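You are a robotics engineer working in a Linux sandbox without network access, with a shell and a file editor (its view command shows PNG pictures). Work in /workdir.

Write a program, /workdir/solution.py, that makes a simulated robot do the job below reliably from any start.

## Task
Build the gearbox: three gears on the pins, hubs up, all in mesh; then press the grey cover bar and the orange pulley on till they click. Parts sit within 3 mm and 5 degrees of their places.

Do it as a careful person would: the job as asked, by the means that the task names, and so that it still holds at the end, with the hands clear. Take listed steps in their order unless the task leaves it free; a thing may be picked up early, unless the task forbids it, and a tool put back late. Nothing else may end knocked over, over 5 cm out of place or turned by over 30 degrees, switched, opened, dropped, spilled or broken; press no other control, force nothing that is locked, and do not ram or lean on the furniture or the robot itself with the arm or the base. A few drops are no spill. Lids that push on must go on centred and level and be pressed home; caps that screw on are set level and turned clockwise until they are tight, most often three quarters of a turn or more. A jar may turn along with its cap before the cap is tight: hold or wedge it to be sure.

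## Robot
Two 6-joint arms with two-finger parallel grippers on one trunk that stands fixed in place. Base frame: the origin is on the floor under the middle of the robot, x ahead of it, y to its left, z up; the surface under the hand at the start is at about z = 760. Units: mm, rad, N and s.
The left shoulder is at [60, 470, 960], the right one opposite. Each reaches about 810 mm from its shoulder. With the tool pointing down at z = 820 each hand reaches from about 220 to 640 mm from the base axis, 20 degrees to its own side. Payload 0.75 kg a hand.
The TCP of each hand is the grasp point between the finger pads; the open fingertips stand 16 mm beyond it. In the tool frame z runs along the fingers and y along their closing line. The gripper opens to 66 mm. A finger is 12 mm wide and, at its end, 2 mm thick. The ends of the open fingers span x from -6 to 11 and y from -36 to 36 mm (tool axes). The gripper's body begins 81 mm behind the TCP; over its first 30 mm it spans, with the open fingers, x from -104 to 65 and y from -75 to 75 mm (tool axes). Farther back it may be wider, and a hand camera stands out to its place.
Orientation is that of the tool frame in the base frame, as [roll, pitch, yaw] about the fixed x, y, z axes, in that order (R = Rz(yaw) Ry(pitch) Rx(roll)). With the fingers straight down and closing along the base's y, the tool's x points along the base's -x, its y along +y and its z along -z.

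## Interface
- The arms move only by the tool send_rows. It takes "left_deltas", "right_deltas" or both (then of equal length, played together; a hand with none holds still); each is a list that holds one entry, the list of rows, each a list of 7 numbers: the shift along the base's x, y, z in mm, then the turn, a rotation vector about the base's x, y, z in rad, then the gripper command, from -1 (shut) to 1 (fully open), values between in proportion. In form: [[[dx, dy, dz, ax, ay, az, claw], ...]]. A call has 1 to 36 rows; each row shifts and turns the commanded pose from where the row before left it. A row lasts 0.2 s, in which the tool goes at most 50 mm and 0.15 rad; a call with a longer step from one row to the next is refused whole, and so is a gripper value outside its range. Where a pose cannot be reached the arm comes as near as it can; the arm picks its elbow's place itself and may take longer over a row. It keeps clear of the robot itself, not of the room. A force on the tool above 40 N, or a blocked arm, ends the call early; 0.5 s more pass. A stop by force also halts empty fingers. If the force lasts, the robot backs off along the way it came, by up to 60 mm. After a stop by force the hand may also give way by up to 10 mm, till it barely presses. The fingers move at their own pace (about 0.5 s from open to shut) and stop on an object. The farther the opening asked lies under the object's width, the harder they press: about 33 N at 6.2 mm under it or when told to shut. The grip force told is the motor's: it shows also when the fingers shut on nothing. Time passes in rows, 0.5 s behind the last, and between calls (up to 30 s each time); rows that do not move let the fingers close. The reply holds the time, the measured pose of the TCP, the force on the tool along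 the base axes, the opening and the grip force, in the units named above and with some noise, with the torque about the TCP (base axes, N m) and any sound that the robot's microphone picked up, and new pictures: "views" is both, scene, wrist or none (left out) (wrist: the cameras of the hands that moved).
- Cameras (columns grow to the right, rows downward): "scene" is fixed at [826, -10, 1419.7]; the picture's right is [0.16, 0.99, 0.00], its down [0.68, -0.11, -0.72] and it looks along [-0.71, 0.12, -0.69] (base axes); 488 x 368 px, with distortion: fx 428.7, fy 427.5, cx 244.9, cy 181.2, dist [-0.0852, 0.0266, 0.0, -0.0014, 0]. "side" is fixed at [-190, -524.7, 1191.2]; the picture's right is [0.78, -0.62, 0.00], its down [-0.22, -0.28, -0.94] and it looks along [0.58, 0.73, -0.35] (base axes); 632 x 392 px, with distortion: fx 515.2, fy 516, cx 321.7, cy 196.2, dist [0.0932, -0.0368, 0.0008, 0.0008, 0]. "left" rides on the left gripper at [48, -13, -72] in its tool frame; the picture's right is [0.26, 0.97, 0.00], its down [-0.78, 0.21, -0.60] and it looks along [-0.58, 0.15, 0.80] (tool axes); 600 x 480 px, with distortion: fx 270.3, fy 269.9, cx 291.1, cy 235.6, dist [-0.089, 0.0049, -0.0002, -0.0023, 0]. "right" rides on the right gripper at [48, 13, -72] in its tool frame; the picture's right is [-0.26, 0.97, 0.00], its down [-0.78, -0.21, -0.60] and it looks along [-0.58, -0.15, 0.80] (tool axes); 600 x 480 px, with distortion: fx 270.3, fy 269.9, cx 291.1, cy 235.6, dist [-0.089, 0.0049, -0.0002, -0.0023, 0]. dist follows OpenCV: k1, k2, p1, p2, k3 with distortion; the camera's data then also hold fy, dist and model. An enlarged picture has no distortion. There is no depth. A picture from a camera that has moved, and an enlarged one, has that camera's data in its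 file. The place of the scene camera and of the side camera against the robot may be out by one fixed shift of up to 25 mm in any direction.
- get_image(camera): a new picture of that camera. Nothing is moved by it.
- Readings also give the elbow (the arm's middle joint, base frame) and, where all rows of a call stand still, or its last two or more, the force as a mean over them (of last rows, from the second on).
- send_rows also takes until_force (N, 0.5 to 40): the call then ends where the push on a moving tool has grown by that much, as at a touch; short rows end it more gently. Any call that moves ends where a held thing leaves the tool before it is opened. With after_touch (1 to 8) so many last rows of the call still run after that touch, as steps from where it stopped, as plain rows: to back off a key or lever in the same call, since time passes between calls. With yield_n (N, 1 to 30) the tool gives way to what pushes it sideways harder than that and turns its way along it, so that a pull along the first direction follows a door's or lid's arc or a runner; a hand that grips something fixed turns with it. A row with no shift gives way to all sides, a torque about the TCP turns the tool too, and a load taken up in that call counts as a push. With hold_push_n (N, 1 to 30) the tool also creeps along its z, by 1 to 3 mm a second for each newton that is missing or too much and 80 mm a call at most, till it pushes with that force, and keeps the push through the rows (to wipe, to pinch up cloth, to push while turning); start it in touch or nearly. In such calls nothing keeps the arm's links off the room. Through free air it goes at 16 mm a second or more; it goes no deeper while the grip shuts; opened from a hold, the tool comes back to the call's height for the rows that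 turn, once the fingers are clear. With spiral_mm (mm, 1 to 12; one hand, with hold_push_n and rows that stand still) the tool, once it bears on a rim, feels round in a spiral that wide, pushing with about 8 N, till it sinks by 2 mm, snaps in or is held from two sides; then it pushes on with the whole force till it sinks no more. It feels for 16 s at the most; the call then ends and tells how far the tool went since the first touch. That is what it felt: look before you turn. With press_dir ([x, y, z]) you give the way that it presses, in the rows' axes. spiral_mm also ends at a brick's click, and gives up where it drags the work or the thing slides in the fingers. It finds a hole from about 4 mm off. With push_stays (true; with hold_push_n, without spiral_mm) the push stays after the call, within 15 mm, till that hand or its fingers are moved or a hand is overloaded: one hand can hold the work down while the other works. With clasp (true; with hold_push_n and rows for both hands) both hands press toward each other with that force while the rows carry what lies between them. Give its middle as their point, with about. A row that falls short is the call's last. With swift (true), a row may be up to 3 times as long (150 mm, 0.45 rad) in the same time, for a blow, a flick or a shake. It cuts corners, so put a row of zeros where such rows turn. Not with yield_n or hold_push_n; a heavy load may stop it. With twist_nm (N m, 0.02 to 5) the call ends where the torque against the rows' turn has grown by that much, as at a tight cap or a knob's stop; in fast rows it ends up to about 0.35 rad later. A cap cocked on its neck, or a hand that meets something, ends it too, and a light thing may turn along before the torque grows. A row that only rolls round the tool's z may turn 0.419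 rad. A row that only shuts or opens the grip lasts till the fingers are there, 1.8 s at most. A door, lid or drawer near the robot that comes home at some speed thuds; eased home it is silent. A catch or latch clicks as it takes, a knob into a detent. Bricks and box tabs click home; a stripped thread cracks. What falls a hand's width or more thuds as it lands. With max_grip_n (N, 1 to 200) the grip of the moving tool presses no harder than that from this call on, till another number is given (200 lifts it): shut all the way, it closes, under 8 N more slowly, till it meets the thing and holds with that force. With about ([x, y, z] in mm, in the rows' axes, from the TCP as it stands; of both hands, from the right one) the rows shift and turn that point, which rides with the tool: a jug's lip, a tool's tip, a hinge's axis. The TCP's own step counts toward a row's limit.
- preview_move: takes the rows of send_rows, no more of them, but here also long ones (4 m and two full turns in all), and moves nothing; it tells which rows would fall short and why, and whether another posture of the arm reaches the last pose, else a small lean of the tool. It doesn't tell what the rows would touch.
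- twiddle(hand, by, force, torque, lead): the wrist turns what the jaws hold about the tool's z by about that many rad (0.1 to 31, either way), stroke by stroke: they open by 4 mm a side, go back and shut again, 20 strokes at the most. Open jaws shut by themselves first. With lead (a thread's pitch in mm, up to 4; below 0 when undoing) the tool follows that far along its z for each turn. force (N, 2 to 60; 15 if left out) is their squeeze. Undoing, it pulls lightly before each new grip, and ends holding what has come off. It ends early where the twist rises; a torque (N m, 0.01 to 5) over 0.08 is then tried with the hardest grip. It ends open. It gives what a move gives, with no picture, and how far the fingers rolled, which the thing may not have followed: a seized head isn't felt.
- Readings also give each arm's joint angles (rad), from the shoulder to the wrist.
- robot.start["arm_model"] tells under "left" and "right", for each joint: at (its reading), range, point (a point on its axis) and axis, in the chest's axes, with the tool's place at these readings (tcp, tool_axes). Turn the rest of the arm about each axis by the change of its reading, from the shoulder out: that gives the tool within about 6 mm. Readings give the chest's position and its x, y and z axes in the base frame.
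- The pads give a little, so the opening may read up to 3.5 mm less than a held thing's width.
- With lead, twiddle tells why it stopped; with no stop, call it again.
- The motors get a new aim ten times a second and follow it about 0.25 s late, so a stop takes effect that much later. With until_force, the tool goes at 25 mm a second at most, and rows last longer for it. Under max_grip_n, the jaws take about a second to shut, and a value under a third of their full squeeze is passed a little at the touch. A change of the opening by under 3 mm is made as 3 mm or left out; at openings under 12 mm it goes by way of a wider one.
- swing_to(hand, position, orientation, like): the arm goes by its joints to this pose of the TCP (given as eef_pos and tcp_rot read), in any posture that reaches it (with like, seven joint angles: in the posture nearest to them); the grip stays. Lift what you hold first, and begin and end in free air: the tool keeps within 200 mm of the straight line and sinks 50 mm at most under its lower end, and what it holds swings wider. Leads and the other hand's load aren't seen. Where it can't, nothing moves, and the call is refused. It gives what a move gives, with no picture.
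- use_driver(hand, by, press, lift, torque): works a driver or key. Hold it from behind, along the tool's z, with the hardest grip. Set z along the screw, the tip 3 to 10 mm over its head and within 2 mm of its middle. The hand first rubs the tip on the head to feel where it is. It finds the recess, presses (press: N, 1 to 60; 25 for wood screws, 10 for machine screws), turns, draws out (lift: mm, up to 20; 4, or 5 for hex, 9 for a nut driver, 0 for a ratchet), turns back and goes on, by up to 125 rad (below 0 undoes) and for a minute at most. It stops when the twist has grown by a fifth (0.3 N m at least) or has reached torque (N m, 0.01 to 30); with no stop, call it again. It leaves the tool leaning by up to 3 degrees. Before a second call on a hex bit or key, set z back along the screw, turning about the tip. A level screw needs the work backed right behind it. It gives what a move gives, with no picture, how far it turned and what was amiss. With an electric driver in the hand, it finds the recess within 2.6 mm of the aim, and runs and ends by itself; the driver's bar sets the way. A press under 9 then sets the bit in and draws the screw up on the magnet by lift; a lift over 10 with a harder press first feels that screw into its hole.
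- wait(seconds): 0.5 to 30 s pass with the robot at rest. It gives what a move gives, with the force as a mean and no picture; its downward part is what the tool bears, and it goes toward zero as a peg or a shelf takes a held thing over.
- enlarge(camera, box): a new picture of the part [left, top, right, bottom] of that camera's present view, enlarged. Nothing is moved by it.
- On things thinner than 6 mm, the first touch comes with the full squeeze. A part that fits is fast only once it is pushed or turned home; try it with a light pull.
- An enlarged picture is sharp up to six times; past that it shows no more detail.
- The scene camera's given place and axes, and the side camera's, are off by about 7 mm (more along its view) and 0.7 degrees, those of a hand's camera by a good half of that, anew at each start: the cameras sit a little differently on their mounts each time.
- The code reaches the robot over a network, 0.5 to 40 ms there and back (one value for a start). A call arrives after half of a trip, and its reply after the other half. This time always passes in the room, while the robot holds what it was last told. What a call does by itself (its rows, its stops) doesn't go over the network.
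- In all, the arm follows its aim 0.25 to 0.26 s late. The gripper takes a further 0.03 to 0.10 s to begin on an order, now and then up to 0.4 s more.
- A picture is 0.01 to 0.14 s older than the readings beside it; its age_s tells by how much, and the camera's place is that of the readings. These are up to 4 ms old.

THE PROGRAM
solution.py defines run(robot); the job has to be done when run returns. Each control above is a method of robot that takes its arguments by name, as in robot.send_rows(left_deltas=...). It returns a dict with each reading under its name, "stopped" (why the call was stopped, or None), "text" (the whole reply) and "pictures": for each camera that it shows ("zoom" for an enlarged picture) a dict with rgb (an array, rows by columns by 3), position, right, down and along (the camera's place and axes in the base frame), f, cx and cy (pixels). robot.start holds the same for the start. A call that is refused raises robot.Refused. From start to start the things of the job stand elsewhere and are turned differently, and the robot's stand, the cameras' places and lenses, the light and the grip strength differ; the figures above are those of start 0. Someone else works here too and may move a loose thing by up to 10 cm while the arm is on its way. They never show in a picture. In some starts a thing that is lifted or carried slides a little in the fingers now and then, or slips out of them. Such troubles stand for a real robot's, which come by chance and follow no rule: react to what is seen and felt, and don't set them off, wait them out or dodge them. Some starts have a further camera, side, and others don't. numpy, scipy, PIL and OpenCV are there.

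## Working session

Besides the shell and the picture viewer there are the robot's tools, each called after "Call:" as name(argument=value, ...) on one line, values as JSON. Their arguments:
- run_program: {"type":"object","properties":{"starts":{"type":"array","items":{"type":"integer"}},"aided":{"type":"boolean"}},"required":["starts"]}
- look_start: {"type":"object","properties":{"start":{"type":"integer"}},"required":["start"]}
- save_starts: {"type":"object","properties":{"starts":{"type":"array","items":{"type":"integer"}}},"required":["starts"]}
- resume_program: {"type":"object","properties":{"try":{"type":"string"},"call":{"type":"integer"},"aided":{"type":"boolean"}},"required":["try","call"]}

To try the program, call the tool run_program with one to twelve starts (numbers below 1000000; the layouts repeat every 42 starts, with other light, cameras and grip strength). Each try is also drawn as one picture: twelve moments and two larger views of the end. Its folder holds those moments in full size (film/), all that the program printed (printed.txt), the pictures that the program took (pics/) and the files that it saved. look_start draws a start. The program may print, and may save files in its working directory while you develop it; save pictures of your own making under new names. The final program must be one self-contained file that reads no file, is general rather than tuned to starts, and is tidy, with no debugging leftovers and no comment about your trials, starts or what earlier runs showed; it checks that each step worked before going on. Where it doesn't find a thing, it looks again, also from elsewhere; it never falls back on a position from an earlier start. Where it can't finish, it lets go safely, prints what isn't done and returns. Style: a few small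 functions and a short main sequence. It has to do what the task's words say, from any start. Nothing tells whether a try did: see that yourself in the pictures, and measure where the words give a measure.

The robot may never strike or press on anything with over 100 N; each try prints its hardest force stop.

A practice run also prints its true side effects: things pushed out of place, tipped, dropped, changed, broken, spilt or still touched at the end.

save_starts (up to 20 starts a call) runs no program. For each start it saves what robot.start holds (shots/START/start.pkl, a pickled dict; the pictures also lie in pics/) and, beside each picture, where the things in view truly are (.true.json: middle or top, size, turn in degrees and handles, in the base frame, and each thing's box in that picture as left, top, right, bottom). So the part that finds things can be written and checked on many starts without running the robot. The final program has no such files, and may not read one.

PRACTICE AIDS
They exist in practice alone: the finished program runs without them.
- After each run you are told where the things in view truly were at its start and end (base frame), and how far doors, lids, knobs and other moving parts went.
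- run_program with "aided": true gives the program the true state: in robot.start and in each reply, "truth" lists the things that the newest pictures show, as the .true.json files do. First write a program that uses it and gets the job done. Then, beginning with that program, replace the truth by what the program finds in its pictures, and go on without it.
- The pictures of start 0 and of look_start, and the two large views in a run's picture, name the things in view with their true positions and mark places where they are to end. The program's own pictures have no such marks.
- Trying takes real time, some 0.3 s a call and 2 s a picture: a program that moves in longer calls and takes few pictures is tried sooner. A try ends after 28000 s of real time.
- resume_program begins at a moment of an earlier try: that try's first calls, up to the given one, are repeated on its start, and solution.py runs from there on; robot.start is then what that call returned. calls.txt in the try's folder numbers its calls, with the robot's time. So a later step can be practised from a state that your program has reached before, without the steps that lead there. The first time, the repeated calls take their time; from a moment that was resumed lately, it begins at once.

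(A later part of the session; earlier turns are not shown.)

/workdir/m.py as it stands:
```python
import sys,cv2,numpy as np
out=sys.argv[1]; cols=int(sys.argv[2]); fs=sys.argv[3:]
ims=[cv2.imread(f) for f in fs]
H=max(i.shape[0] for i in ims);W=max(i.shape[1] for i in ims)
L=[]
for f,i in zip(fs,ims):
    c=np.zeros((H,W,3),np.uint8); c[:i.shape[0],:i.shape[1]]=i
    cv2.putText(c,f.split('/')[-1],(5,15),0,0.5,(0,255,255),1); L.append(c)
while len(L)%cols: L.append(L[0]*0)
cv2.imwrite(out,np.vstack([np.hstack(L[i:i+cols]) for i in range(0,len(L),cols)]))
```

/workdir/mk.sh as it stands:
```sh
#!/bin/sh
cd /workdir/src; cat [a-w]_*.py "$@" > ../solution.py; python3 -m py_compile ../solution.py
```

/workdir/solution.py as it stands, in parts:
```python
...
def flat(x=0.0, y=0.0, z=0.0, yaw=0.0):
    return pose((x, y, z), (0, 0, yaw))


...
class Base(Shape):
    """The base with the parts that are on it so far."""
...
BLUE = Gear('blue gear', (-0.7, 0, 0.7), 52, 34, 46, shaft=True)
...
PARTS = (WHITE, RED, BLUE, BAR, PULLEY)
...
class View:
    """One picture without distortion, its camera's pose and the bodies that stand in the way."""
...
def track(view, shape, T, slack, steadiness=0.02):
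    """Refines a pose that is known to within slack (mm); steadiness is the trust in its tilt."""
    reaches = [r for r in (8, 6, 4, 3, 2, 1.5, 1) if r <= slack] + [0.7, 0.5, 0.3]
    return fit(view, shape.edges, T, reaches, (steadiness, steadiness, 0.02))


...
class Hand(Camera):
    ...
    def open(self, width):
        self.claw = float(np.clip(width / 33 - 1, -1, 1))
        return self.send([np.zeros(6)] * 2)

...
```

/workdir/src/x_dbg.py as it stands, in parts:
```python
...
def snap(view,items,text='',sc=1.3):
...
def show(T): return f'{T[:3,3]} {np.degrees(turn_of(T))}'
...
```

Call:
run_program(starts=[40,41,1008,1009,1010,1011,1012,1013], aided=false)

```text
start 40: the program ran to its end; ended at 503 s after 288 calls; force stops 0; side effects: none; picture: runs/057_start40/film.png
truly, at the start (base frame, mm): gearbox base middle [385.0, -41.0, 794.0], turned -80.0 degrees; white gear middle [417.0, -173.0, 768.0], turned -15.0 degrees; red gear middle [316.0, 124.0, 768.0], turned 8.0 degrees; blue gear middle [389.0, 107.0, 776.0], turned -4.0 degrees; cover bar middle [267.0, -58.0, 764.0], turned -70.0 degrees; pulley middle [316.0, -187.0, 766.0], turned 132.0 degrees; soldering iron middle [561.0, -155.0, 799.0], turned -90.0 degrees; green practice board middle [495.0, -35.0, 774.0], turned -90.0 degrees; steel board holder middle [495.0, -35.0, 767.0], turned -90.0 degrees; soldering iron rest middle [560.0, -140.0, 783.0], turned -90.0 degrees; tester contact spring middle [521.0, 182.0, 785.0], slid to -0.0 (shut 0.0, open 2.0); test button middle [526.0, 138.0, 780.0], slid to -0.0 (shut 0.0, open 2.0); yellow battery tester middle [545.0, 155.0, 774.0], turned -94.0 degrees; white battery charger middle [620.0, 15.0,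 777.0], turned -88.0 degrees
truly, at the end (base frame, mm): gearbox base middle [385.0, -41.0, 794.0], turned -80.0 degrees; white gear middle [380.0, -14.0, 800.0], turned -28.0 degrees; red gear middle [385.0, -42.0, 807.0], turned 27.0 degrees; blue gear middle [391.0, -75.0, 822.0], turned -41.0 degrees; cover bar middle [385.0, -41.0, 821.0], turned -80.0 degrees; pulley middle [391.0, -75.0, 832.0], turned 123.0 degrees; empty white reel middle [435.0, -595.0, 772.0], turned -70.0 degrees; servo dial middle [552.0, 370.0, 790.0], turned to 0.0 degrees (shut 0.0, open 180.0); motor switch middle [543.0, 419.0, 782.0], slid to 0.0 (shut 0.0, open 12.0); kitchen scale tare button middle [524.0, -525.0, 779.0], slid to -0.0 (shut 0.0, open 2.0); board power switch middle [541.0, 457.0, 782.0], slid to 0.0 (shut 0.0, open 12.0); yellow bell button middle [552.0, 323.0, 779.0], slid to -0.0 (shut 0.0, open 2.0); tester contact spring middle [521.0, 182.0, 785.0], slid to -0.0 (shut 0.0, open 2.0); soldering iron middle [561.0, -155.0, 799.0], turned -90.0 degrees; test button middle [526.0, 138.0, 780.0], slid to -0.0 (shut 0.0, open 2.0); experiment board middle [600.0, 360.0, 780.0], turned -87.0 degrees
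truly, parts that move: tester contact spring slides from 0 (shut) to 2 (open) mm: -0 at the start, -0 to -0 on the way, -0 at the end; test button slides from 0 (shut) to 2 (open) mm: -0 at the start, -0 to -0 on the way, -0 at the end; yellow bell button slides from 0 (shut) to 2 (open) mm: -0 at the start, -0 to -0 on the way, -0 at the end; servo dial turns from 0 (shut) to 180 (open) degrees: 0 at the start, 0 to 0 on the way, 0 at the end; kitchen scale tare button slides from 0 (shut) to 2 (open) mm: -0 at the start, -0 to -0 on the way, -0 at the end; motor switch slides from 0 (shut) to 12 (open) mm: 0 at the start, 0 to 0 on the way, 0 at the end; board power switch slides from 0 (shut) to 12 (open) mm: 0 at the start, 0 to 0 on the way, 0 at the end; spray head slides from 0 (shut) to 5 (open) mm: -0 at the start, -0 to -0 on the way, -0 at the end

start 41: the program ran to its end; ended at 651 s after 370 calls; force stops 0; side effects: none; picture: runs/057_start41/film.png
truly, at the start (base frame, mm): gearbox base middle [434.0, 99.0, 794.0], turned -88.0 degrees; white gear middle [330.0, 229.0, 768.0], turned 78.0 degrees; red gear middle [424.0, -86.0, 768.0], turned 83.0 degrees; blue gear middle [490.0, 298.0, 776.0], turned 102.0 degrees; cover bar middle [310.0, -4.0, 764.0], turned 105.0 degrees; pulley middle [508.0, 223.0, 766.0], turned -97.0 degrees; green practice board middle [545.0, 115.0, 774.0], turned -90.0 degrees; steel board holder middle [545.0, 115.0, 767.0], turned -90.0 degrees; test button middle [576.0, 288.0, 780.0], slid to -0.0 (shut 0.0, open 2.0); first bay contact spring middle [626.0, 180.0, 791.0], slid to -0.0 (shut 0.0, open 2.0); second bay contact spring middle [627.0, 146.0, 791.0], slid to -0.0 (shut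 0.0, open 2.0); tester contact spring middle [571.0, 332.0, 785.0], slid to -0.0 (shut 0.0, open 2.0); yellow battery tester middle [595.0, 305.0, 774.0], turned -94.0 degrees; soldering iron rest middle [610.0, 10.0, 783.0], turned -90.0 degrees; white battery charger middle [670.0, 165.0, 777.0], turned -88.0 degrees; soldering iron middle [611.0, -5.0, 799.0], turned -90.0 degrees
truly, at the end (base frame, mm): gearbox base middle [434.0, 99.0, 794.0], turned -88.0 degrees; white gear middle [432.0, 127.0, 800.0], turned 74.0 degrees; red gear middle [434.0, 98.0, 807.0], turned 65.0 degrees; blue gear middle [435.0, 65.0, 822.0], turned 71.0 degrees; cover bar middle [434.0, 99.0, 821.0], turned -88.0 degrees; pulley middle [435.0, 65.0, 832.0], turned -60.0 degrees; empty white reel middle [485.0, -445.0, 772.0], turned -70.0 degrees; tester contact spring middle [571.0, 332.0, 785.0], slid to -0.0 (shut 0.0, open 2.0); kitchen scale tare button middle [574.0, -375.0, 779.0], slid to -0.0 (shut 0.0, open 2.0); test button middle [576.0, 288.0, 780.0], slid to -0.0 (shut 0.0, open 2.0); mug middle [580.0, -520.0, 807.0], turned -120.0 degrees; yellow battery tester middle [595.0, 305.0, 774.0], turned -94.0 degrees; top desk drawer middle [435.0, -369.0, 618.0], slid to 0.0 (shut 0.0, open 360.0); yellow bell button middle [602.0, 473.0, 779.0], slid to -0.0 (shut 0.0, open 2.0); servo dial middle [602.0, 520.0, 790.0], turned to 0.0 degrees (shut 0.0, open 180.0); green practice board middle [545.0, 115.0, 774.0], turned -90.0 degrees
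truly, parts that move: test button slides from 0 (shut) to 2 (open) mm: -0 at the start, -0 to -0 on the way, -0 at the end; first bay contact spring slides from 0 (shut) to 2 (open) mm: -0 at the start, -0 to -0 on the way, -0 at the end; second bay contact spring slides from 0 (shut) to 2 (open) mm: -0 at the start, -0 to -0 on the way, -0 at the end; tester contact spring slides from 0 (shut) to 2 (open) mm: -0 at the start, -0 to -0 on the way, -0 at the end; yellow bell button slides from 0 (shut) to 2 (open) mm: -0 at the start, -0 to -0 on the way, -0 at the end; servo dial turns from 0 (shut) to 180 (open) degrees: 0 at the start, 0 to 0 on the way, 0 at the end; kitchen scale tare button slides from 0 (shut) to 2 (open) mm: -0 at the start, -0 to -0 on the way, -0 at the end; top desk drawer slides from 0 (shut) to 360 (open) mm: 0 at the start, 0 to 0 on the way, 0 at the end

start 1008: the program ran to its end; ended at 609 s after 338 calls; force stops 0; side effects: none; picture: runs/057_start1008/film.png
truly, at the start (base frame, mm): gearbox base middle [349.0, 6.0, 794.0], turned -108.0 degrees; white gear middle [283.0, -140.0, 768.0], turned 37.0 degrees; red gear middle [411.0, 170.0, 768.0], turned 39.0 degrees; blue gear middle [408.0, 276.0, 776.0], turned 179.0 degrees; cover bar middle [255.0, 77.0, 764.0], turned -92.0 degrees; pulley middle [433.0, -122.0, 766.0], turned 89.0 degrees; green practice board middle [495.0, 15.0, 774.0], turned -90.0 degrees; steel board holder middle [495.0, 15.0, 767.0], turned -90.0 degrees; soldering iron middle [561.0, -105.0, 799.0], turned -90.0 degrees; soldering iron rest middle [560.0, -90.0, 783.0], turned -90.0 degrees; second bay contact spring middle [577.0, 46.0, 791.0], slid to -0.0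 (shut 0.0, open 2.0); first bay contact spring middle [576.0, 80.0, 791.0], slid to -0.0 (shut 0.0, open 2.0); test button middle [526.0, 188.0, 780.0], slid to -0.0 (shut 0.0, open 2.0); white battery charger middle [620.0, 65.0, 777.0], turned -88.0 degrees; tester contact spring middle [521.0, 232.0, 785.0], slid to -0.0 (shut 0.0, open 2.0); yellow battery tester middle [545.0, 205.0, 774.0], turned -94.0 degrees
truly, at the end (base frame, mm): gearbox base middle [346.0, 9.0, 794.0], turned -108.0 degrees; white gear middle [354.0, 36.0, 800.0], turned -13.0 degrees; red gear middle [345.0, 8.0, 807.0], turned 18.0 degrees; blue gear middle [336.0, -23.0, 822.0], turned 149.0 degrees; cover bar middle [346.0, 9.0, 821.0], turned -108.0 degrees; pulley middle [336.0, -23.0, 832.0], turned 104.0 degrees; empty white reel middle [435.0, -545.0, 772.0], turned -70.0 degrees; kitchen scale tare button middle [524.0, -475.0, 779.0], slid to -0.0 (shut 0.0, open 2.0); tester contact spring middle [521.0, 232.0, 785.0], slid to -0.0 (shut 0.0, open 2.0); servo dial middle [552.0, 420.0, 790.0], turned to 0.0 degrees (shut 0.0, open 180.0); yellow bell button middle [552.0, 373.0, 779.0], slid to -0.0 (shut 0.0, open 2.0); motor switch middle [543.0, 469.0, 782.0], slid to 0.0 (shut 0.0, open 12.0); board power switch middle [541.0, 507.0, 782.0], slid to 0.0 (shut 0.0, open 12.0); test button middle [526.0, 188.0, 780.0], slid to -0.0 (shut 0.0, open 2.0); yellow battery tester middle [545.0, 205.0, 774.0], turned -94.0 degrees; top desk drawer middle [385.0, -469.0, 618.0], slid to 0.0 (shut 0.0, open 360.0)
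truly, parts that move: second bay contact spring slides from 0 (shut) to 2 (open) mm: -0 at the start, -0 to -0 on the way, -0 at the end; first bay contact spring slides from 0 (shut) to 2 (open) mm: -0 at the start, -0 to -0 on the way, -0 at the end; test button slides from 0 (shut) to 2 (open) mm: -0 at the start, -0 to -0 on the way, -0 at the end; tester contact spring slides from 0 (shut) to 2 (open) mm: -0 at the start, -0 to -0 on the way, -0 at the end; servo dial turns from 0 (shut) to 180 (open) degrees: 0 at the start, 0 to 0 on the way, 0 at the end; yellow bell button slides from 0 (shut) to 2 (open) mm: -0 at the start, -0 to -0 on the way, -0 at the end; motor switch slides from 0 (shut) to 12 (open) mm: 0 at the start, 0 to 0 on the way, 0 at the end; kitchen scale tare button slides from 0 (shut) to 2 (open) mm: -0 at the start, -0 to -0 on the way, -0 at the end

start 1009: the program ran to its end; ended at 1097 s after 433 calls; force stops 0; side effects: none; picture: runs/057_start1009/film.png
truly, at the start (base frame, mm): gearbox base middle [448.0, 96.0, 794.0], turned -85.0 degrees; white gear middle [377.0, 301.0, 768.0], turned -45.0 degrees; red gear middle [353.0, 117.0, 768.0], turned 3.0 degrees; blue gear middle [317.0, 23.0, 776.0], turned 9.0 degrees; cover bar middle [362.0, -139.0, 764.0], turned -153.0 degrees; pulley middle [510.0, -28.0, 766.0], turned -113.0 degrees; soldering iron middle [611.0, -5.0, 799.0], turned -90.0 degrees; soldering iron rest middle [610.0, 10.0, 783.0], turned -90.0 degrees; green practice board middle [545.0, 115.0, 774.0], turned -90.0 degrees; steel board holder middle [545.0, 115.0, 767.0], turned -90.0 degrees; test button middle [576.0, 288.0, 780.0], slid to -0.0 (shut 0.0, open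 2.0); empty white reel middle [485.0, -445.0, 772.0], turned -70.0 degrees
truly, at the end (base frame, mm): gearbox base middle [448.0, 96.0, 794.0], turned -85.0 degrees; white gear middle [445.0, 124.0, 800.0], turned -59.0 degrees; red gear middle [448.0, 95.0, 807.0], turned 3.0 degrees; blue gear middle [452.0, 62.0, 822.0], turned 23.0 degrees; cover bar middle [448.0, 96.0, 821.0], turned -85.0 degrees; pulley middle [452.0, 62.0, 832.0], turned -149.0 degrees; empty white reel middle [485.0, -445.0, 772.0], turned -70.0 degrees; kitchen scale tare button middle [574.0, -375.0, 779.0], slid to -0.0 (shut 0.0, open 2.0); test button middle [576.0, 288.0, 780.0], slid to -0.0 (shut 0.0, open 2.0); mug middle [580.0, -520.0, 807.0], turned -120.0 degrees; yellow battery tester middle [595.0, 305.0, 774.0], turned -94.0 degrees; top desk drawer middle [435.0, -369.0, 618.0], slid to 0.0 (shut 0.0, open 360.0); yellow bell button middle [602.0, 473.0, 779.0], slid to -0.0 (shut 0.0, open 2.0); servo dial middle [602.0, 520.0, 790.0], turned to 0.0 degrees (shut 0.0, open 180.0); green practice board middle [545.0, 115.0, 774.0], turned -90.0 degrees; steel board holder middle [545.0, 115.0, 767.0], turned -90.0 degrees
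truly, parts that move: test button slides from 0 (shut) to 2 (open) mm: -0 at the start, -0 to -0 on the way, -0 at the end; yellow bell button slides from 0 (shut) to 2 (open) mm: -0 at the start, -0 to -0 on the way, -0 at the end; servo dial turns from 0 (shut) to 180 (open) degrees: 0 at the start, 0 to 0 on the way, 0 at the end; top desk drawer slides from 0 (shut) to 360 (open) mm: 0 at the start, 0 to 0 on the way, 0 at the end; kitchen scale tare button slides from 0 (shut) to 2 (open) mm: -0 at the start, -0 to -0 on the way, -0 at the end; second bay contact spring slides from 0 (shut) to 2 (open) mm: -0 at the start, -0 to -0 on the way, -0 at the end; tester contact spring slides from 0 (shut) to 2 (open) mm: -0 at the start, -0 to -0 on the way, -0 at the end; board power switch slides from 0 (shut) to 12 (open) mm: 0 at the start, 0 to 0 on the way, 0 at the end

start 1010: the program ran to its end; ended at 545 s after 296 calls; force stops 0; side effects: none; picture: runs/057_start1010/film.png
truly, at the start (base frame, mm): gearbox base middle [394.0, -11.0, 794.0], turned -83.0 degrees; white gear middle [403.0, -151.0, 768.0], turned 153.0 degrees; red gear middle [441.0, 140.0, 768.0], turned 175.0 degrees; blue gear middle [362.0, 132.0, 776.0], turned 119.0 degrees; cover bar middle [258.0, -83.0, 764.0], turned 78.0 degrees; pulley middle [322.0, -233.0, 766.0], turned 144.0 degrees; green practice board middle [495.0, -35.0, 774.0], turned -90.0 degrees; test button middle [526.0, 138.0, 780.0], slid to -0.0 (shut 0.0, open 2.0); steel board holder middle [495.0, -35.0, 767.0], turned -90.0 degrees; soldering iron middle [561.0, -156.0, 799.0], turned -90.0 degrees; yellow battery tester middle [545.0, 155.0, 774.0], turned -94.0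 degrees; soldering iron rest middle [560.0, -140.0, 783.0], turned -90.0 degrees; yellow bell button middle [552.0, 323.0, 779.0], slid to -0.0 (shut 0.0, open 2.0); white battery charger middle [620.0, 15.0, 777.0], turned -88.0 degrees; servo dial middle [553.0, 369.0, 790.0], turned to 0.0 degrees (shut 0.0, open 180.0); yellow propeller middle [650.0, 270.0, 806.0], turned to -0.0 degrees (shut 0.0, open 360.0)
truly, at the end (base frame, mm): gearbox base middle [394.0, -12.0, 794.0], turned -83.0 degrees; white gear middle [390.0, 16.0, 800.0], turned 165.0 degrees; red gear middle [394.0, -13.0, 807.0], turned 159.0 degrees; blue gear middle [399.0, -45.0, 822.0], turned 79.0 degrees; cover bar middle [394.0, -12.0, 821.0], turned -83.0 degrees; pulley middle [399.0, -45.0, 832.0], turned 157.0 degrees; empty white reel middle [435.0, -595.0, 772.0], turned -70.0 degrees; motor switch middle [543.0, 419.0, 782.0], slid to 0.0 (shut 0.0, open 12.0); servo dial middle [553.0, 369.0, 790.0], turned to 0.0 degrees (shut 0.0, open 180.0); board power switch middle [541.0, 457.0, 782.0], slid to 0.0 (shut 0.0, open 12.0); yellow bell button middle [552.0, 323.0, 779.0], slid to -0.0 (shut 0.0, open 2.0); kitchen scale tare button middle [524.0, -525.0, 779.0], slid to -0.0 (shut 0.0, open 2.0); soldering iron middle [561.0, -156.0, 799.0], turned -90.0 degrees; experiment board middle [600.0, 360.0, 780.0], turned -87.0 degrees; test button middle [526.0, 138.0, 780.0], slid to -0.0 (shut 0.0, open 2.0); top desk drawer middle [385.0, -519.0, 618.0], slid to 0.0 (shut 0.0, open 360.0)
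truly, parts that move: test button slides from 0 (shut) to 2 (open) mm: -0 at the start, -0 to -0 on the way, -0 at the end; yellow bell button slides from 0 (shut) to 2 (open) mm: -0 at the start, -0 to -0 on the way, -0 at the end; servo dial turns from 0 (shut) to 180 (open) degrees: 0 at the start, 0 to 0 on the way, 0 at the end; yellow propeller turns from 0 (shut) to 360 (open) degrees: -0 at the start, -0 to -0 on the way, -0 at the end; motor switch slides from 0 (shut) to 12 (open) mm: 0 at the start, 0 to 0 on the way, 0 at the end; board power switch slides from 0 (shut) to 12 (open) mm: 0 at the start, 0 to 0 on the way, 0 at the end; kitchen scale tare button slides from 0 (shut) to 2 (open) mm: -0 at the start, -0 to -0 on the way, -0 at the end; spray head slides from 0 (shut) to 5 (open) mm: -0 at the start, -0 to -0 on the way, -0 at the end

start 1011: the program ran to its end; ended at 543 s after 296 calls; force stops 0; side effects: none; picture: runs/057_start1011/film.png
truly, at the start (base frame, mm): gearbox base middle [367.0, 21.0, 794.0], turned -108.0 degrees; white gear middle [509.0, -100.0, 768.0], turned 180.0 degrees; red gear middle [352.0, -115.0, 768.0], turned -164.0 degrees; blue gear middle [403.0, 182.0, 776.0], turned 63.0 degrees; cover bar middle [505.0, 159.0, 764.0], turned -75.0 degrees; pulley middle [476.0, 33.0, 766.0], turned -151.0 degrees; test button middle [576.0, 188.0, 780.0], slid to -0.0 (shut 0.0, open 2.0); green practice board middle [545.0, 15.0, 774.0], turned -90.0 degrees; steel board holder middle [545.0, 15.0, 767.0], turned -90.0 degrees; soldering iron middle [611.0, -106.0, 799.0], turned -90.0 degrees; yellow battery tester middle [595.0, 205.0, 774.0], turned -94.0 degrees; soldering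 iron rest middle [610.0, -90.0, 783.0], turned -90.0 degrees; first bay contact spring middle [626.0, 80.0, 791.0], slid to -0.0 (shut 0.0, open 2.0); second bay contact spring middle [627.0, 46.0, 791.0], slid to -0.0 (shut 0.0, open 2.0); yellow bell button middle [602.0, 373.0, 779.0], slid to -0.0 (shut 0.0, open 2.0); servo dial middle [603.0, 419.0, 790.0], turned to 0.0 degrees (shut 0.0, open 180.0)
truly, at the end (base frame, mm): gearbox base middle [367.0, 21.0, 794.0], turned -108.0 degrees; white gear middle [375.0, 48.0, 800.0], turned -172.0 degrees; red gear middle [366.0, 20.0, 807.0], turned -163.0 degrees; blue gear middle [356.0, -11.0, 822.0], turned 49.0 degrees; cover bar middle [367.0, 21.0, 821.0], turned -108.0 degrees; pulley middle [356.0, -11.0, 832.0], turned -136.0 degrees; empty white reel middle [485.0, -545.0, 772.0], turned -70.0 degrees; servo dial middle [603.0, 419.0, 790.0], turned to 0.0 degrees (shut 0.0, open 180.0); yellow bell button middle [602.0, 373.0, 779.0], slid to -0.0 (shut 0.0, open 2.0); motor switch middle [593.0, 469.0, 782.0], slid to 0.0 (shut 0.0, open 12.0); board power switch middle [591.0, 507.0, 782.0], slid to 0.0 (shut 0.0, open 12.0); top desk drawer middle [435.0, -469.0, 618.0], slid to 0.0 (shut 0.0, open 360.0); test button middle [576.0, 188.0, 780.0], slid to -0.0 (shut 0.0, open 2.0); yellow battery tester middle [595.0, 205.0, 774.0], turned -94.0 degrees; mug middle [580.0, -620.0, 807.0], turned -120.0 degrees
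truly, parts that move: test button slides from 0 (shut) to 2 (open) mm: -0 at the start, -0 to -0 on the way, -0 at the end; first bay contact spring slides from 0 (shut) to 2 (open) mm: -0 at the start, -0 to -0 on the way, -0 at the end; second bay contact spring slides from 0 (shut) to 2 (open) mm: -0 at the start, -0 to -0 on the way, -0 at the end; yellow bell button slides from 0 (shut) to 2 (open) mm: -0 at the start, -0 to -0 on the way, -0 at the end; servo dial turns from 0 (shut) to 180 (open) degrees: 0 at the start, 0 to 0 on the way, 0 at the end; motor switch slides from 0 (shut) to 12 (open) mm: 0 at the start, 0 to 0 on the way, 0 at the end; board power switch slides from 0 (shut) to 12 (open) mm: 0 at the start, 0 to 0 on the way, 0 at the end; top desk drawer slides from 0 (shut) to 360 (open) mm: 0 at the start, 0 to 0 on the way, 0 at the end

start 1012: the program ran to its end; ended at 542 s after 306 calls; force stops 0; side effects: none; picture: runs/057_start1012/film.png
truly, at the start (base frame, mm): gearbox base middle [375.0, -24.0, 794.0], turned -88.0 degrees; white gear middle [319.0, -261.0, 768.0], turned 123.0 degrees; red gear middle [458.0, 176.0, 768.0], turned 175.0 degrees; blue gear middle [425.0, -180.0, 776.0], turned 87.0 degrees; cover bar middle [294.0, -101.0, 764.0], turned -86.0 degrees; pulley middle [298.0, 129.0, 766.0], turned 112.0 degrees; green practice board middle [495.0, -35.0, 774.0], turned -90.0 degrees; steel board holder middle [495.0, -35.0, 767.0], turned -90.0 degrees; soldering iron middle [561.0, -156.0, 799.0], turned -90.0 degrees; soldering iron rest middle [560.0, -140.0, 783.0], turned -90.0 degrees; second bay contact spring middle [577.0, -4.0, 791.0], slid to -0.0 (shut 0.0, open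 2.0); first bay contact spring middle [576.0, 30.0, 791.0], slid to -0.0 (shut 0.0, open 2.0); test button middle [526.0, 138.0, 780.0], slid to -0.0 (shut 0.0, open 2.0); white battery charger middle [620.0, 15.0, 777.0], turned -88.0 degrees; tester contact spring middle [521.0, 182.0, 785.0], slid to -0.0 (shut 0.0, open 2.0); yellow battery tester middle [545.0, 155.0, 774.0], turned -94.0 degrees
truly, at the end (base frame, mm): gearbox base middle [375.0, -25.0, 794.0], turned -88.0 degrees; white gear middle [374.0, 3.0, 800.0], turned 143.0 degrees; red gear middle [375.0, -26.0, 807.0], turned 159.0 degrees; blue gear middle [376.0, -59.0, 822.0], turned 106.0 degrees; cover bar middle [375.0, -25.0, 821.0], turned -88.0 degrees; pulley middle [376.0, -59.0, 832.0], turned 137.0 degrees; empty white reel middle [435.0, -595.0, 772.0], turned -70.0 degrees; tester contact spring middle [521.0, 182.0, 785.0], slid to -0.0 (shut 0.0, open 2.0); soldering iron middle [561.0, -156.0, 799.0], turned -90.0 degrees; test button middle [526.0, 138.0, 780.0], slid to -0.0 (shut 0.0, open 2.0); experiment board middle [600.0, 360.0, 780.0], turned -87.0 degrees; kitchen scale middle [610.0, -470.0, 769.0], turned -90.0 degrees; top desk drawer middle [385.0, -519.0, 618.0], slid to 0.0 (shut 0.0, open 360.0); yellow battery tester middle [545.0, 155.0, 774.0], turned -94.0 degrees; soldering iron rest middle [560.0, -140.0, 783.0], turned -90.0 degrees; mug middle [530.0, -670.0, 807.0], turned -120.0 degrees
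truly, parts that move: second bay contact spring slides from 0 (shut) to 2 (open) mm: -0 at the start, -0 to -0 on the way, -0 at the end; first bay contact spring slides from 0 (shut) to 2 (open) mm: -0 at the start, -0 to -0 on the way, -0 at the end; test button slides from 0 (shut) to 2 (open) mm: -0 at the start, -0 to -0 on the way, -0 at the end; tester contact spring slides from 0 (shut) to 2 (open) mm: -0 at the start, -0 to -0 on the way, -0 at the end; yellow bell button slides from 0 (shut) to 2 (open) mm: -0 at the start, -0 to -0 on the way, -0 at the end; servo dial turns from 0 (shut) to 180 (open) degrees: 0 at the start, 0 to 0 on the way, 0 at the end; motor switch slides from 0 (shut) to 12 (open) mm: 0 at the start, 0 to 0 on the way, 0 at the end; spray head slides from 0 (shut) to 5 (open) mm: -0 at the start, -0 to -0 on the way, -0 at the end

start 1013: the program ran to its end; ended at 543 s after 308 calls; force stops 0; side effects: none; picture: runs/057_start1013/film.png
truly, at the start (base frame, mm): gearbox base middle [335.0, -58.0, 794.0], turned -92.0 degrees; white gear middle [320.0, -246.0, 768.0], turned 101.0 degrees; red gear middle [347.0, 115.0, 768.0], turned -179.0 degrees; blue gear middle [279.0, 184.0, 776.0], turned 75.0 degrees; cover bar middle [248.0, 47.0, 764.0], turned -105.0 degrees; pulley middle [445.0, -158.0, 766.0], turned 137.0 degrees; tester contact spring middle [521.0, 182.0, 785.0], slid to -0.0 (shut 0.0, open 2.0); test button middle [526.0, 138.0, 780.0], slid to -0.0 (shut 0.0, open 2.0); yellow battery tester middle [545.0, 155.0, 774.0], turned -94.0 degrees; green practice board middle [495.0, -35.0, 774.0], turned -90.0 degrees; yellow bell button middle [552.0, 323.0, 779.0], slid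 to -0.0 (shut 0.0, open 2.0); steel board holder middle [495.0, -35.0, 767.0], turned -90.0 degrees; soldering iron middle [561.0, -156.0, 799.0], turned -90.0 degrees; servo dial middle [553.0, 369.0, 790.0], turned to 0.0 degrees (shut 0.0, open 180.0); soldering iron rest middle [560.0, -140.0, 783.0], turned -90.0 degrees; yellow propeller middle [650.0, 270.0, 806.0], turned to -0.0 degrees (shut 0.0, open 360.0)
truly, at the end (base frame, mm): gearbox base middle [334.0, -58.0, 794.0], turned -92.0 degrees; white gear middle [335.0, -31.0, 800.0], turned -115.0 degrees; red gear middle [334.0, -59.0, 807.0], turned 169.0 degrees; blue gear middle [333.0, -92.0, 822.0], turned 127.0 degrees; cover bar middle [334.0, -58.0, 821.0], turned -92.0 degrees; pulley middle [333.0, -92.0, 832.0], turned 157.0 degrees; empty white reel middle [435.0, -595.0, 772.0], turned -70.0 degrees; kitchen scale tare button middle [524.0, -525.0, 779.0], slid to -0.0 (shut 0.0, open 2.0); servo dial middle [553.0, 369.0, 790.0], turned to 0.0 degrees (shut 0.0, open 180.0); motor switch middle [543.0, 419.0, 782.0], slid to 0.0 (shut 0.0, open 12.0); yellow bell button middle [552.0, 323.0, 779.0], slid to -0.0 (shut 0.0, open 2.0); board power switch middle [541.0, 457.0, 782.0], slid to 0.0 (shut 0.0, open 12.0); tester contact spring middle [521.0, 182.0, 785.0], slid to -0.0 (shut 0.0, open 2.0); soldering iron middle [561.0, -156.0, 799.0], turned -90.0 degrees; test button middle [526.0, 138.0, 780.0], slid to -0.0 (shut 0.0, open 2.0); kitchen scale middle [610.0, -470.0, 769.0], turned -90.0 degrees
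truly, parts that move: tester contact spring slides from 0 (shut) to 2 (open) mm: -0 at the start, -0 to -0 on the way, -0 at the end; test button slides from 0 (shut) to 2 (open) mm: -0 at the start, -0 to -0 on the way, -0 at the end; yellow bell button slides from 0 (shut) to 2 (open) mm: -0 at the start, -0 to -0 on the way, -0 at the end; servo dial turns from 0 (shut) to 180 (open) degrees: 0 at the start, 0 to 0 on the way, 0 at the end; yellow propeller turns from 0 (shut) to 360 (open) degrees: -0 at the start, -0 to -0 on the way, -0 at the end; motor switch slides from 0 (shut) to 12 (open) mm: 0 at the start, 0 to 0 on the way, 0 at the end; board power switch slides from 0 (shut) to 12 (open) mm: 0 at the start, 0 to 0 on the way, 0 at the end; top desk drawer slides from 0 (shut) to 360 (open) mm: 0 at the start, 0 to 0 on the way, 0 at the end
```

View /workdir/runs/057_start1009/film.png

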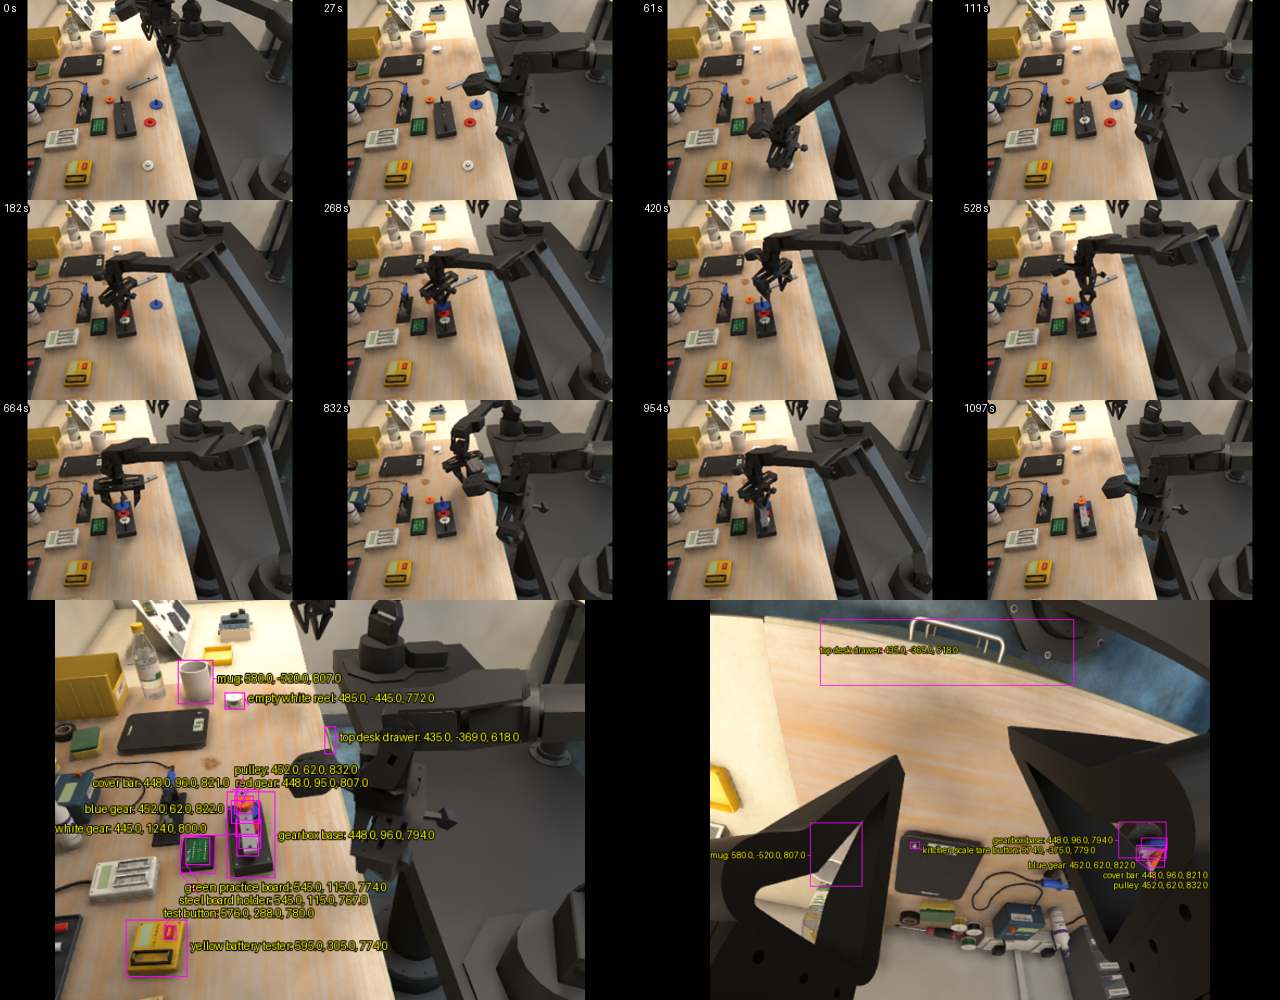

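```bash
cd /workdir; for d in runs/057*; do echo $d $(wc -c < $d/printed.txt); done; ls runs/057_start1009; head -c 1500 runs/057_start1009/calls.txt; df -h . | tail -1
```

```text
runs/057_start1008 0
runs/057_start1009 0
runs/057_start1010 0
runs/057_start1011 0
runs/057_start1012 0
runs/057_start1013 0
runs/057_start40 0
runs/057_start41 0
calls.txt
film
film.png
pics
printed.txt
solution.py
1 1.0 s send_rows
2 4.5 s send_rows
3 4.6 s get_image
4 5.7 s send_rows
5 9.2 s send_rows
6 9.3 s get_image
7 9.5 s get_image
8 9.5 s get_image
9 9.8 s enlarge
10 12.0 s send_rows
11 15.7 s send_rows
12 15.7 s enlarge
13 19.2 s get_image
14 19.3 s enlarge
15 24.1 s send_rows
16 24.1 s enlarge
17 25.3 s get_image
18 25.4 s enlarge
19 26.6 s get_image
20 27.3 s enlarge
21 27.5 s get_image
22 28.1 s enlarge
23 28.3 s get_image
24 29.1 s enlarge
25 29.4 s get_image
26 30.0 s enlarge
27 31.9 s enlarge
28 33.7 s enlarge
29 35.3 s enlarge
30 36.8 s enlarge
31 38.5 s get_image
32 39.1 s enlarge
33 40.2 s send_rows
34 42.8 s send_rows
35 42.8 s enlarge
36 44.1 s send_rows
37 49.9 s send_rows
38 49.9 s enlarge
39 55.4 s send_rows
40 55.4 s enlarge
41 60.8 s send_rows
42 60.9 s enlarge
43 62.0 s send_rows
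44 63.6 s send_rows
45 63.6 s enlarge
46 71.6 s send_rows
47 71.6 s enlarge
48 77.7 s send_rows
49 77.7 s enlarge
50 77.8 s enlarge
51 83.6 s send_rows
52 83.6 s enlarge
53 83.7 s enlarge
54 89.4 s send_rows
55 89.5 s enlarge
56 89.5 s enlarge
57 95.1 s send_rows
58 95.2 s enlarge
59 95.2 s enlarge
60 97.4 s send_rows
61 97.4 s enlarge
62 97.5 s enlarge
63 99.5 s send_rows
64 99.5 s enlarge
65 99.6 s enlarge
66 100.7 s send_rows
67 102.5 s send_rows
68 103.8 s send_rows
69 106.5 s send_rows
70 106.5 s enlarge
71 107.6 s enlarge
72 111.2 s send_rows
73 111.2 s get_image
74 111.3 s enlarge
75 112.3 s enlarge
76 112.5 s enlarge
77 112.7 s get_image
78 113.2 s enlarge
79 114.7 s enlarge
80/dev/vda        252G  8.4G   73G  11% /
```

```bash
cd /workdir && cp solution.py final_057.py && ./mk.sh x_dbg.py && echo ok
```

```text
ok
```

Call:
run_program(starts=[1009], aided=true)

```text
start 1009: the program ran to its end; ended at 639 s after 345 calls; force stops 0; side effects: none; picture: runs/058_start1009/film.png
truly, at the start (base frame, mm): gearbox base middle [448.0, 96.0, 794.0], turned -85.0 degrees; white gear middle [377.0, 301.0, 768.0], turned -45.0 degrees; red gear middle [353.0, 117.0, 768.0], turned 3.0 degrees; blue gear middle [317.0, 23.0, 776.0], turned 9.0 degrees; cover bar middle [362.0, -139.0, 764.0], turned -153.0 degrees; pulley middle [510.0, -28.0, 766.0], turned -113.0 degrees; soldering iron middle [611.0, -5.0, 799.0], turned -90.0 degrees; soldering iron rest middle [610.0, 10.0, 783.0], turned -90.0 degrees; green practice board middle [545.0, 115.0, 774.0], turned -90.0 degrees; steel board holder middle [545.0, 115.0, 767.0], turned -90.0 degrees; test button middle [576.0, 288.0, 780.0], slid to -0.0 (shut 0.0, open 2.0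); empty white reel middle [485.0, -445.0, 772.0], turned -70.0 degrees
truly, at the end (base frame, mm): gearbox base middle [448.0, 96.0, 794.0], turned -85.0 degrees; white gear middle [445.0, 124.0, 800.0], turned -58.0 degrees; red gear middle [448.0, 95.0, 807.0], turned 10.0 degrees; blue gear middle [452.0, 62.0, 822.0], turned 25.0 degrees; cover bar middle [448.0, 96.0, 821.0], turned -85.0 degrees; pulley middle [452.0, 62.0, 832.0], turned -144.0 degrees; empty white reel middle [485.0, -445.0, 772.0], turned -70.0 degrees; tester contact spring middle [571.0, 332.0, 785.0], slid to -0.0 (shut 0.0, open 2.0); kitchen scale tare button middle [574.0, -375.0, 779.0], slid to -0.0 (shut 0.0, open 2.0); test button middle [576.0, 288.0, 780.0], slid to -0.0 (shut 0.0, open 2.0); mug middle [580.0, -520.0, 807.0], turned -120.0 degrees; yellow battery tester middle [595.0, 305.0, 774.0], turned -94.0 degrees; top desk drawer middle [435.0, -369.0, 618.0], slid to 0.0 (shut 0.0, open 360.0); yellow bell button middle [602.0, 473.0, 779.0], slid to -0.0 (shut 0.0, open 2.0); servo dial middle [602.0, 520.0, 790.0], turned to 0.0 degrees (shut 0.0, open 180.0); green practice board middle [545.0, 115.0, 774.0], turned -90.0 degrees
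truly, parts that move: test button slides from 0 (shut) to 2 (open) mm: -0 at the start, -0 to -0 on the way, -0 at the end; yellow bell button slides from 0 (shut) to 2 (open) mm: -0 at the start, -0 to -0 on the way, -0 at the end; servo dial turns from 0 (shut) to 180 (open) degrees: 0 at the start, 0 to 0 on the way, 0 at the end; top desk drawer slides from 0 (shut) to 360 (open) mm: 0 at the start, 0 to 0 on the way, 0 at the end; kitchen scale tare button slides from 0 (shut) to 2 (open) mm: -0 at the start, -0 to -0 on the way, -0 at the end; second bay contact spring slides from 0 (shut) to 2 (open) mm: -0 at the start, -0 to -0 on the way, -0 at the end; tester contact spring slides from 0 (shut) to 2 (open) mm: -0 at the start, -0 to -0 on the way, -0 at the end; board power switch slides from 0 (shut) to 12 (open) mm: 0 at the start, 0 to 0 on the way, 0 at the end
c283 #148 heard: snap
c341 #173 heard: snap
```

```bash
cd /workdir && ls runs/057_start1009/pics | wc -l; ls runs/057_start1009/pics | head -20; sed -n 140,310p runs/057_start1009/calls.txt | awk '{printf "%s:%d%s ",$1,$2,substr($4,1,1)}'; cat mont.py; cat mv.sh
```

```text
512
000_left.json
000_left.png
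000_right.json
000_right.png
000_scene.json
000_scene.png
000_side.json
000_side.png
003_left.json
003_left.png
007_right.json
007_right.png
008_scene.json
008_scene.png
009_scene.json
009_scene.png
010_zoom.json
010_zoom.png
014_zoom.json
014_zoom.png
140:215s 141:215e 142:220s 143:220e 144:226s 145:226e 146:227s 147:229s 148:229e 149:237s 150:240s 151:240e 152:247s 153:247e 154:247e 155:254s 156:254e 157:254e 158:260s 159:260e 160:260e 161:266s 162:266e 163:266e 164:268s 165:268e 166:268e 167:269s 168:271s 169:272s 170:275s 171:275e 172:276e 173:279s 174:279g 175:279e 176:280g 177:281e 178:283e 179:284e 180:286e 181:287e 182:289e 183:290s 184:294s 185:294e 186:297g 187:297e 188:301e 189:305e 190:309e 191:312e 192:316g 193:317e 194:318e 195:320e 196:321e 197:323e 198:324g 199:325e 200:334e 201:342e 202:350e 203:358e 204:367s 205:370s 206:370e 207:373s 208:373g 209:373e 210:383e 211:392e 212:401e 213:411e 214:420s 215:422s 216:422e 217:426s 218:426g 219:426e 220:435e 221:441e 222:450e 223:458e 224:467s 225:469s 226:469e 227:474s 228:474g 229:474e 230:483e 231:490e 232:500e 233:509e 234:519s 235:523s 236:523e 237:527s 238:527g 239:528e 240:537e 241:547e 242:556e 243:565e 244:575s 245:578s 246:578e 247:583s 248:583g 249:583e 250:593e 251:601e 252:610e 253:619e 254:629s 255:633s 256:633e 257:637s 258:637g 259:638e 260:647e 261:655e 262:663e 263:672e 264:682s 265:686s 266:686g 267:686e 268:695e 269:704e 270:713e 271:721e 272:730s 273:733s 274:733e 275:736s 276:736g 277:736e 278:745e 279:753e 280:762e 281:771e 282:784s 283:785s 284:789s 285:789g 286:789e 287:799s 288:801s 289:801e 290:803s 291:809s 292:809e 293:814s 294:814e 295:819s 296:819e 297:821s 298:822s 299:822e 300:831s 301:834s 302:840s 303:843s 304:844s 305:845s 306:847s 307:852s 308:852g 309:852e 310:853g import sys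,pickle,numpy as np,cv2
cam=sys.argv[1]; ss=list(map(int,sys.argv[2].split(','))); cols=int(sys.argv[3])
ims=[]
for s in ss:
    d=pickle.load(open(f'shots/{s}/start.pkl','rb'))
    im=d['pictures'][cam]['rgb'][:,:,::-1].copy()
    cv2.putText(im,str(s),(5,20),0,0.7,(0,255,255),2)
    ims.append(im)
while len(ims)%cols: ims.append(ims[0]*0)
cv2.imwrite(sys.argv[4],np.vstack([np.hstack(ims[i:i+cols]) for i in range(0,len(ims),cols)]))
#!/bin/sh
# mv.sh run[_start] cols scale n...
d=$(ls -d runs/$1*|head -1);c=$2;s=$3;shift 3;f=""
for n in "$@"; do f="$f $d/d$(printf %03d $n).jpg"; done
python3 m.py v/a.png $c $f && python3 -c "
import cv2;i=cv2.imread('v/a.png');cv2.imwrite('v/a.png',cv2.resize(i,None,fx=$s,fy=$s,interpolation=cv2.INTER_AREA))"
```

```bash
cd /workdir && ls runs/057_start1009/pics/*.png | xargs -n1 basename | sed 's/.png//' | awk -F_ '$1>150 && $1<310' | tr '\n' ' '; cat m.py; cat runs/057_start1009/pics/010_zoom.json | head -c 600
```

```text
151_zoom 152_scene 153_zoom 154_zoom 155_zoom 156_zoom 157_zoom 158_zoom 162_zoom 165_zoom 168_zoom 170_zoom 173_zoom 177_zoom 179_zoom 180_zoom 183_zoom 184_zoom 186_zoom 187_zoom 189_zoom 190_zoom 193_zoom 194_zoom 199_zoom 200_zoom 202_scene 203_zoom 204_scene 205_zoom 206_zoom 207_zoom 208_zoom 209_zoom 210_zoom 213_zoom 214_left 216_zoom 217_zoom 218_zoom 219_zoom 220_zoom 221_scene 222_zoom 223_zoom 224_zoom 225_zoom 226_zoom 227_scene 228_zoom 229_zoom 230_zoom 232_zoom 233_zoom 237_zoom 239_left 240_zoom 241_zoom 242_zoom 244_zoom 245_zoom 249_zoom 251_left 252_zoom 253_zoom 254_zoom 255_zoom 257_zoom 260_zoom 263_left 264_zoom 265_zoom 266_zoom 267_zoom 269_zoom 272_zoom 275_left 276_zoom 277_zoom 278_zoom 279_zoom 281_zoom 284_zoom 286_left 287_zoom 288_zoom 290_zoom 291_zoom 292_zoom 296_zoom 298_left 299_zoom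 300_zoom 301_zoom 302_zoom 304_zoom 307_left 308_zoom 309_zoom import sys,cv2,numpy as np
out=sys.argv[1]; cols=int(sys.argv[2]); fs=sys.argv[3:]
ims=[cv2.imread(f) for f in fs]
H=max(i.shape[0] for i in ims);W=max(i.shape[1] for i in ims)
L=[]
for f,i in zip(fs,ims):
    c=np.zeros((H,W,3),np.uint8); c[:i.shape[0],:i.shape[1]]=i
    cv2.putText(c,f.split('/')[-1],(5,15),0,0.5,(0,255,255),1); L.append(c)
while len(L)%cols: L.append(L[0]*0)
cv2.imwrite(out,np.vstack([np.hstack(L[i:i+cols]) for i in range(0,len(L),cols)]))
{"position": [373.5, 669.9, 1395.2], "right": [-0.9918, 0.1279, 0.0], "down": [0.0849, 0.6588, -0.7475], "along": [-0.0956, -0.7414, -0.6643], "f": 1606.5, "cx": 503.3, "cy": 45.0, "age_s": 0.035}
```

```bash
cd /workdir && P=runs/057_start1009/pics; python3 m.py v/a.png 4 $P/{193,194,199,200,213}_zoom.png $P/214_left.png $P/{216,217,218,219,220,237}_zoom.png && python3 -c "
import cv2;i=cv2.imread('v/a.png');print(i.shape);cv2.imwrite('v/a.png',cv2.resize(i,None,fx=.62,fy=.62,interpolation=cv2.INTER_AREA))"
```

```text
(1440, 2400, 3)
```

View /workdir/v/a.png

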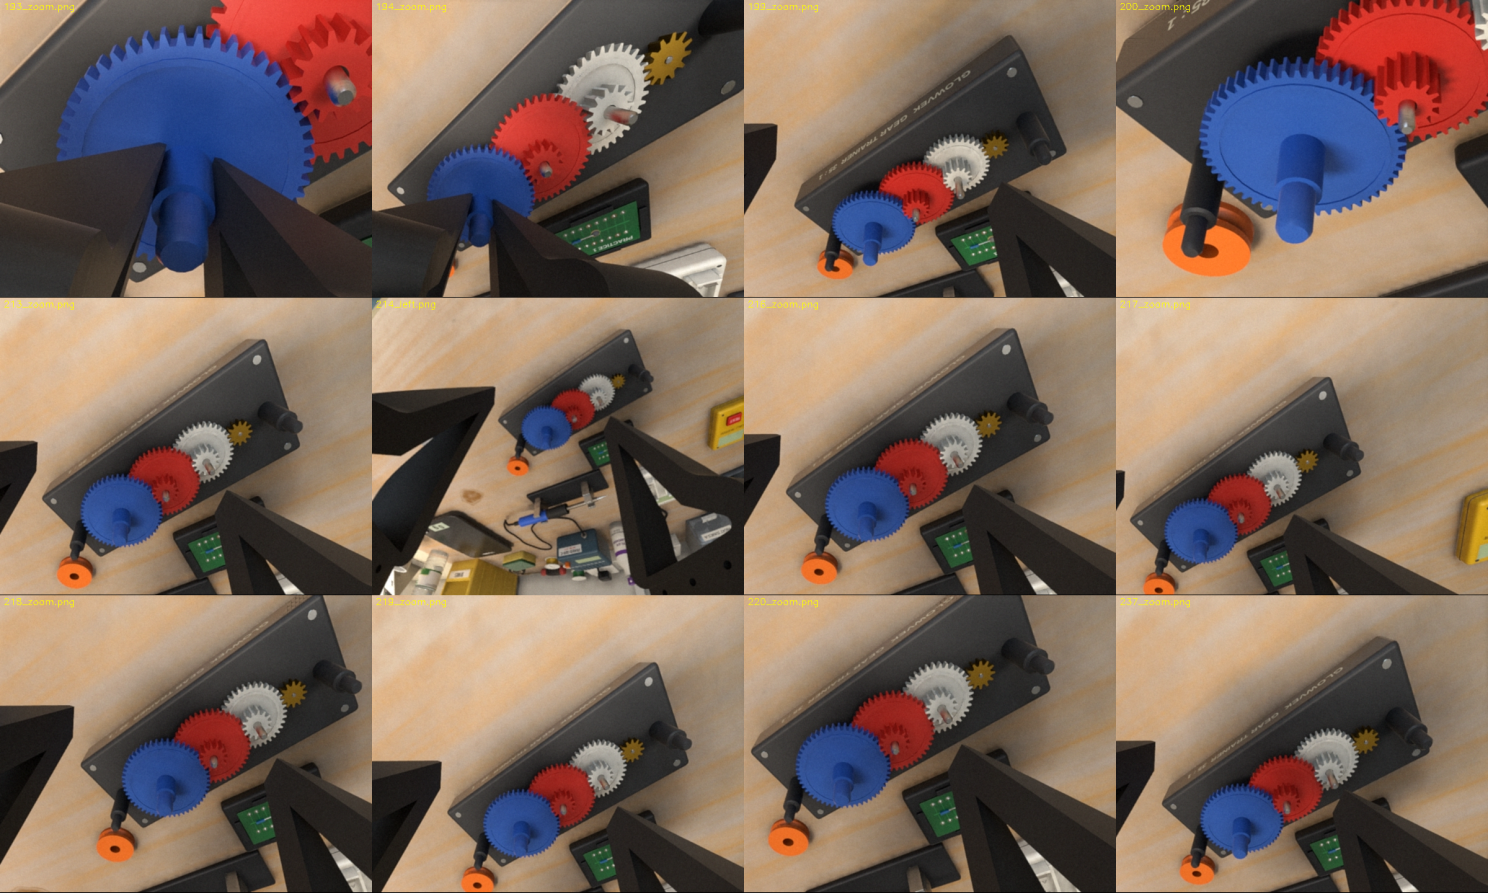

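```bash
cd /workdir && cat > dev/s1.py <<'E'
import sys,json,cv2,numpy as np
sys.path.insert(0,'/workdir')
from solution import *
import solution as S
def pic(run,n):
    import glob
    f=glob.glob(f'/workdir/runs/{run}/pics/{n:03d}_*.png')[0]
    d=json.load(open(f[:-4]+'.json'));d['rgb']=cv2.imread(f)[:,:,::-1].copy();return View(d)
def draw(view,items,name):
    S._n[0]=0;import os;os.chdir('/workdir/v');snap(view,items,name,1.3);os.rename('d000.jpg',name+'.jpg');os.chdir('/workdir')
if __name__=='__main__':
    run='057_start1009';B=flat(448,96,760,np.radians(-85));whole=Base(PARTS[:3])
    v=pic(run,199)
    T,q=S._measure(v,whole,B);print('base',show(T),q);draw(v,[(whole,T)],'b')
    v2=pic(run,200);seat=T@BLUE.seat
    G,q=track(v2,BLUE,seat,1.5);print('track',show(inv(seat)@G),q);draw(v2,[(BLUE,G)],'t')
    G,q=S._measure(v2,BLUE,seat);print('measure',show(inv(seat)@G),q);draw(v2,[(BLUE,G)],'m')
E
python3 dev/s1.py && python3 m.py v/a.png 3 v/b.jpg v/t.jpg v/m.jpg
```

```text
base [442.38  97.38 762.14] [ -2.48  -2.   -80.26] 0.8231292517006803
track [-0.23 -0.31  0.4 ] [-0.39  0.05 -2.91] 0.7942583732057417
measure [-0.25 -0.33  0.42] [-0.4   0.08  4.  ] 0.7942583732057417
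```

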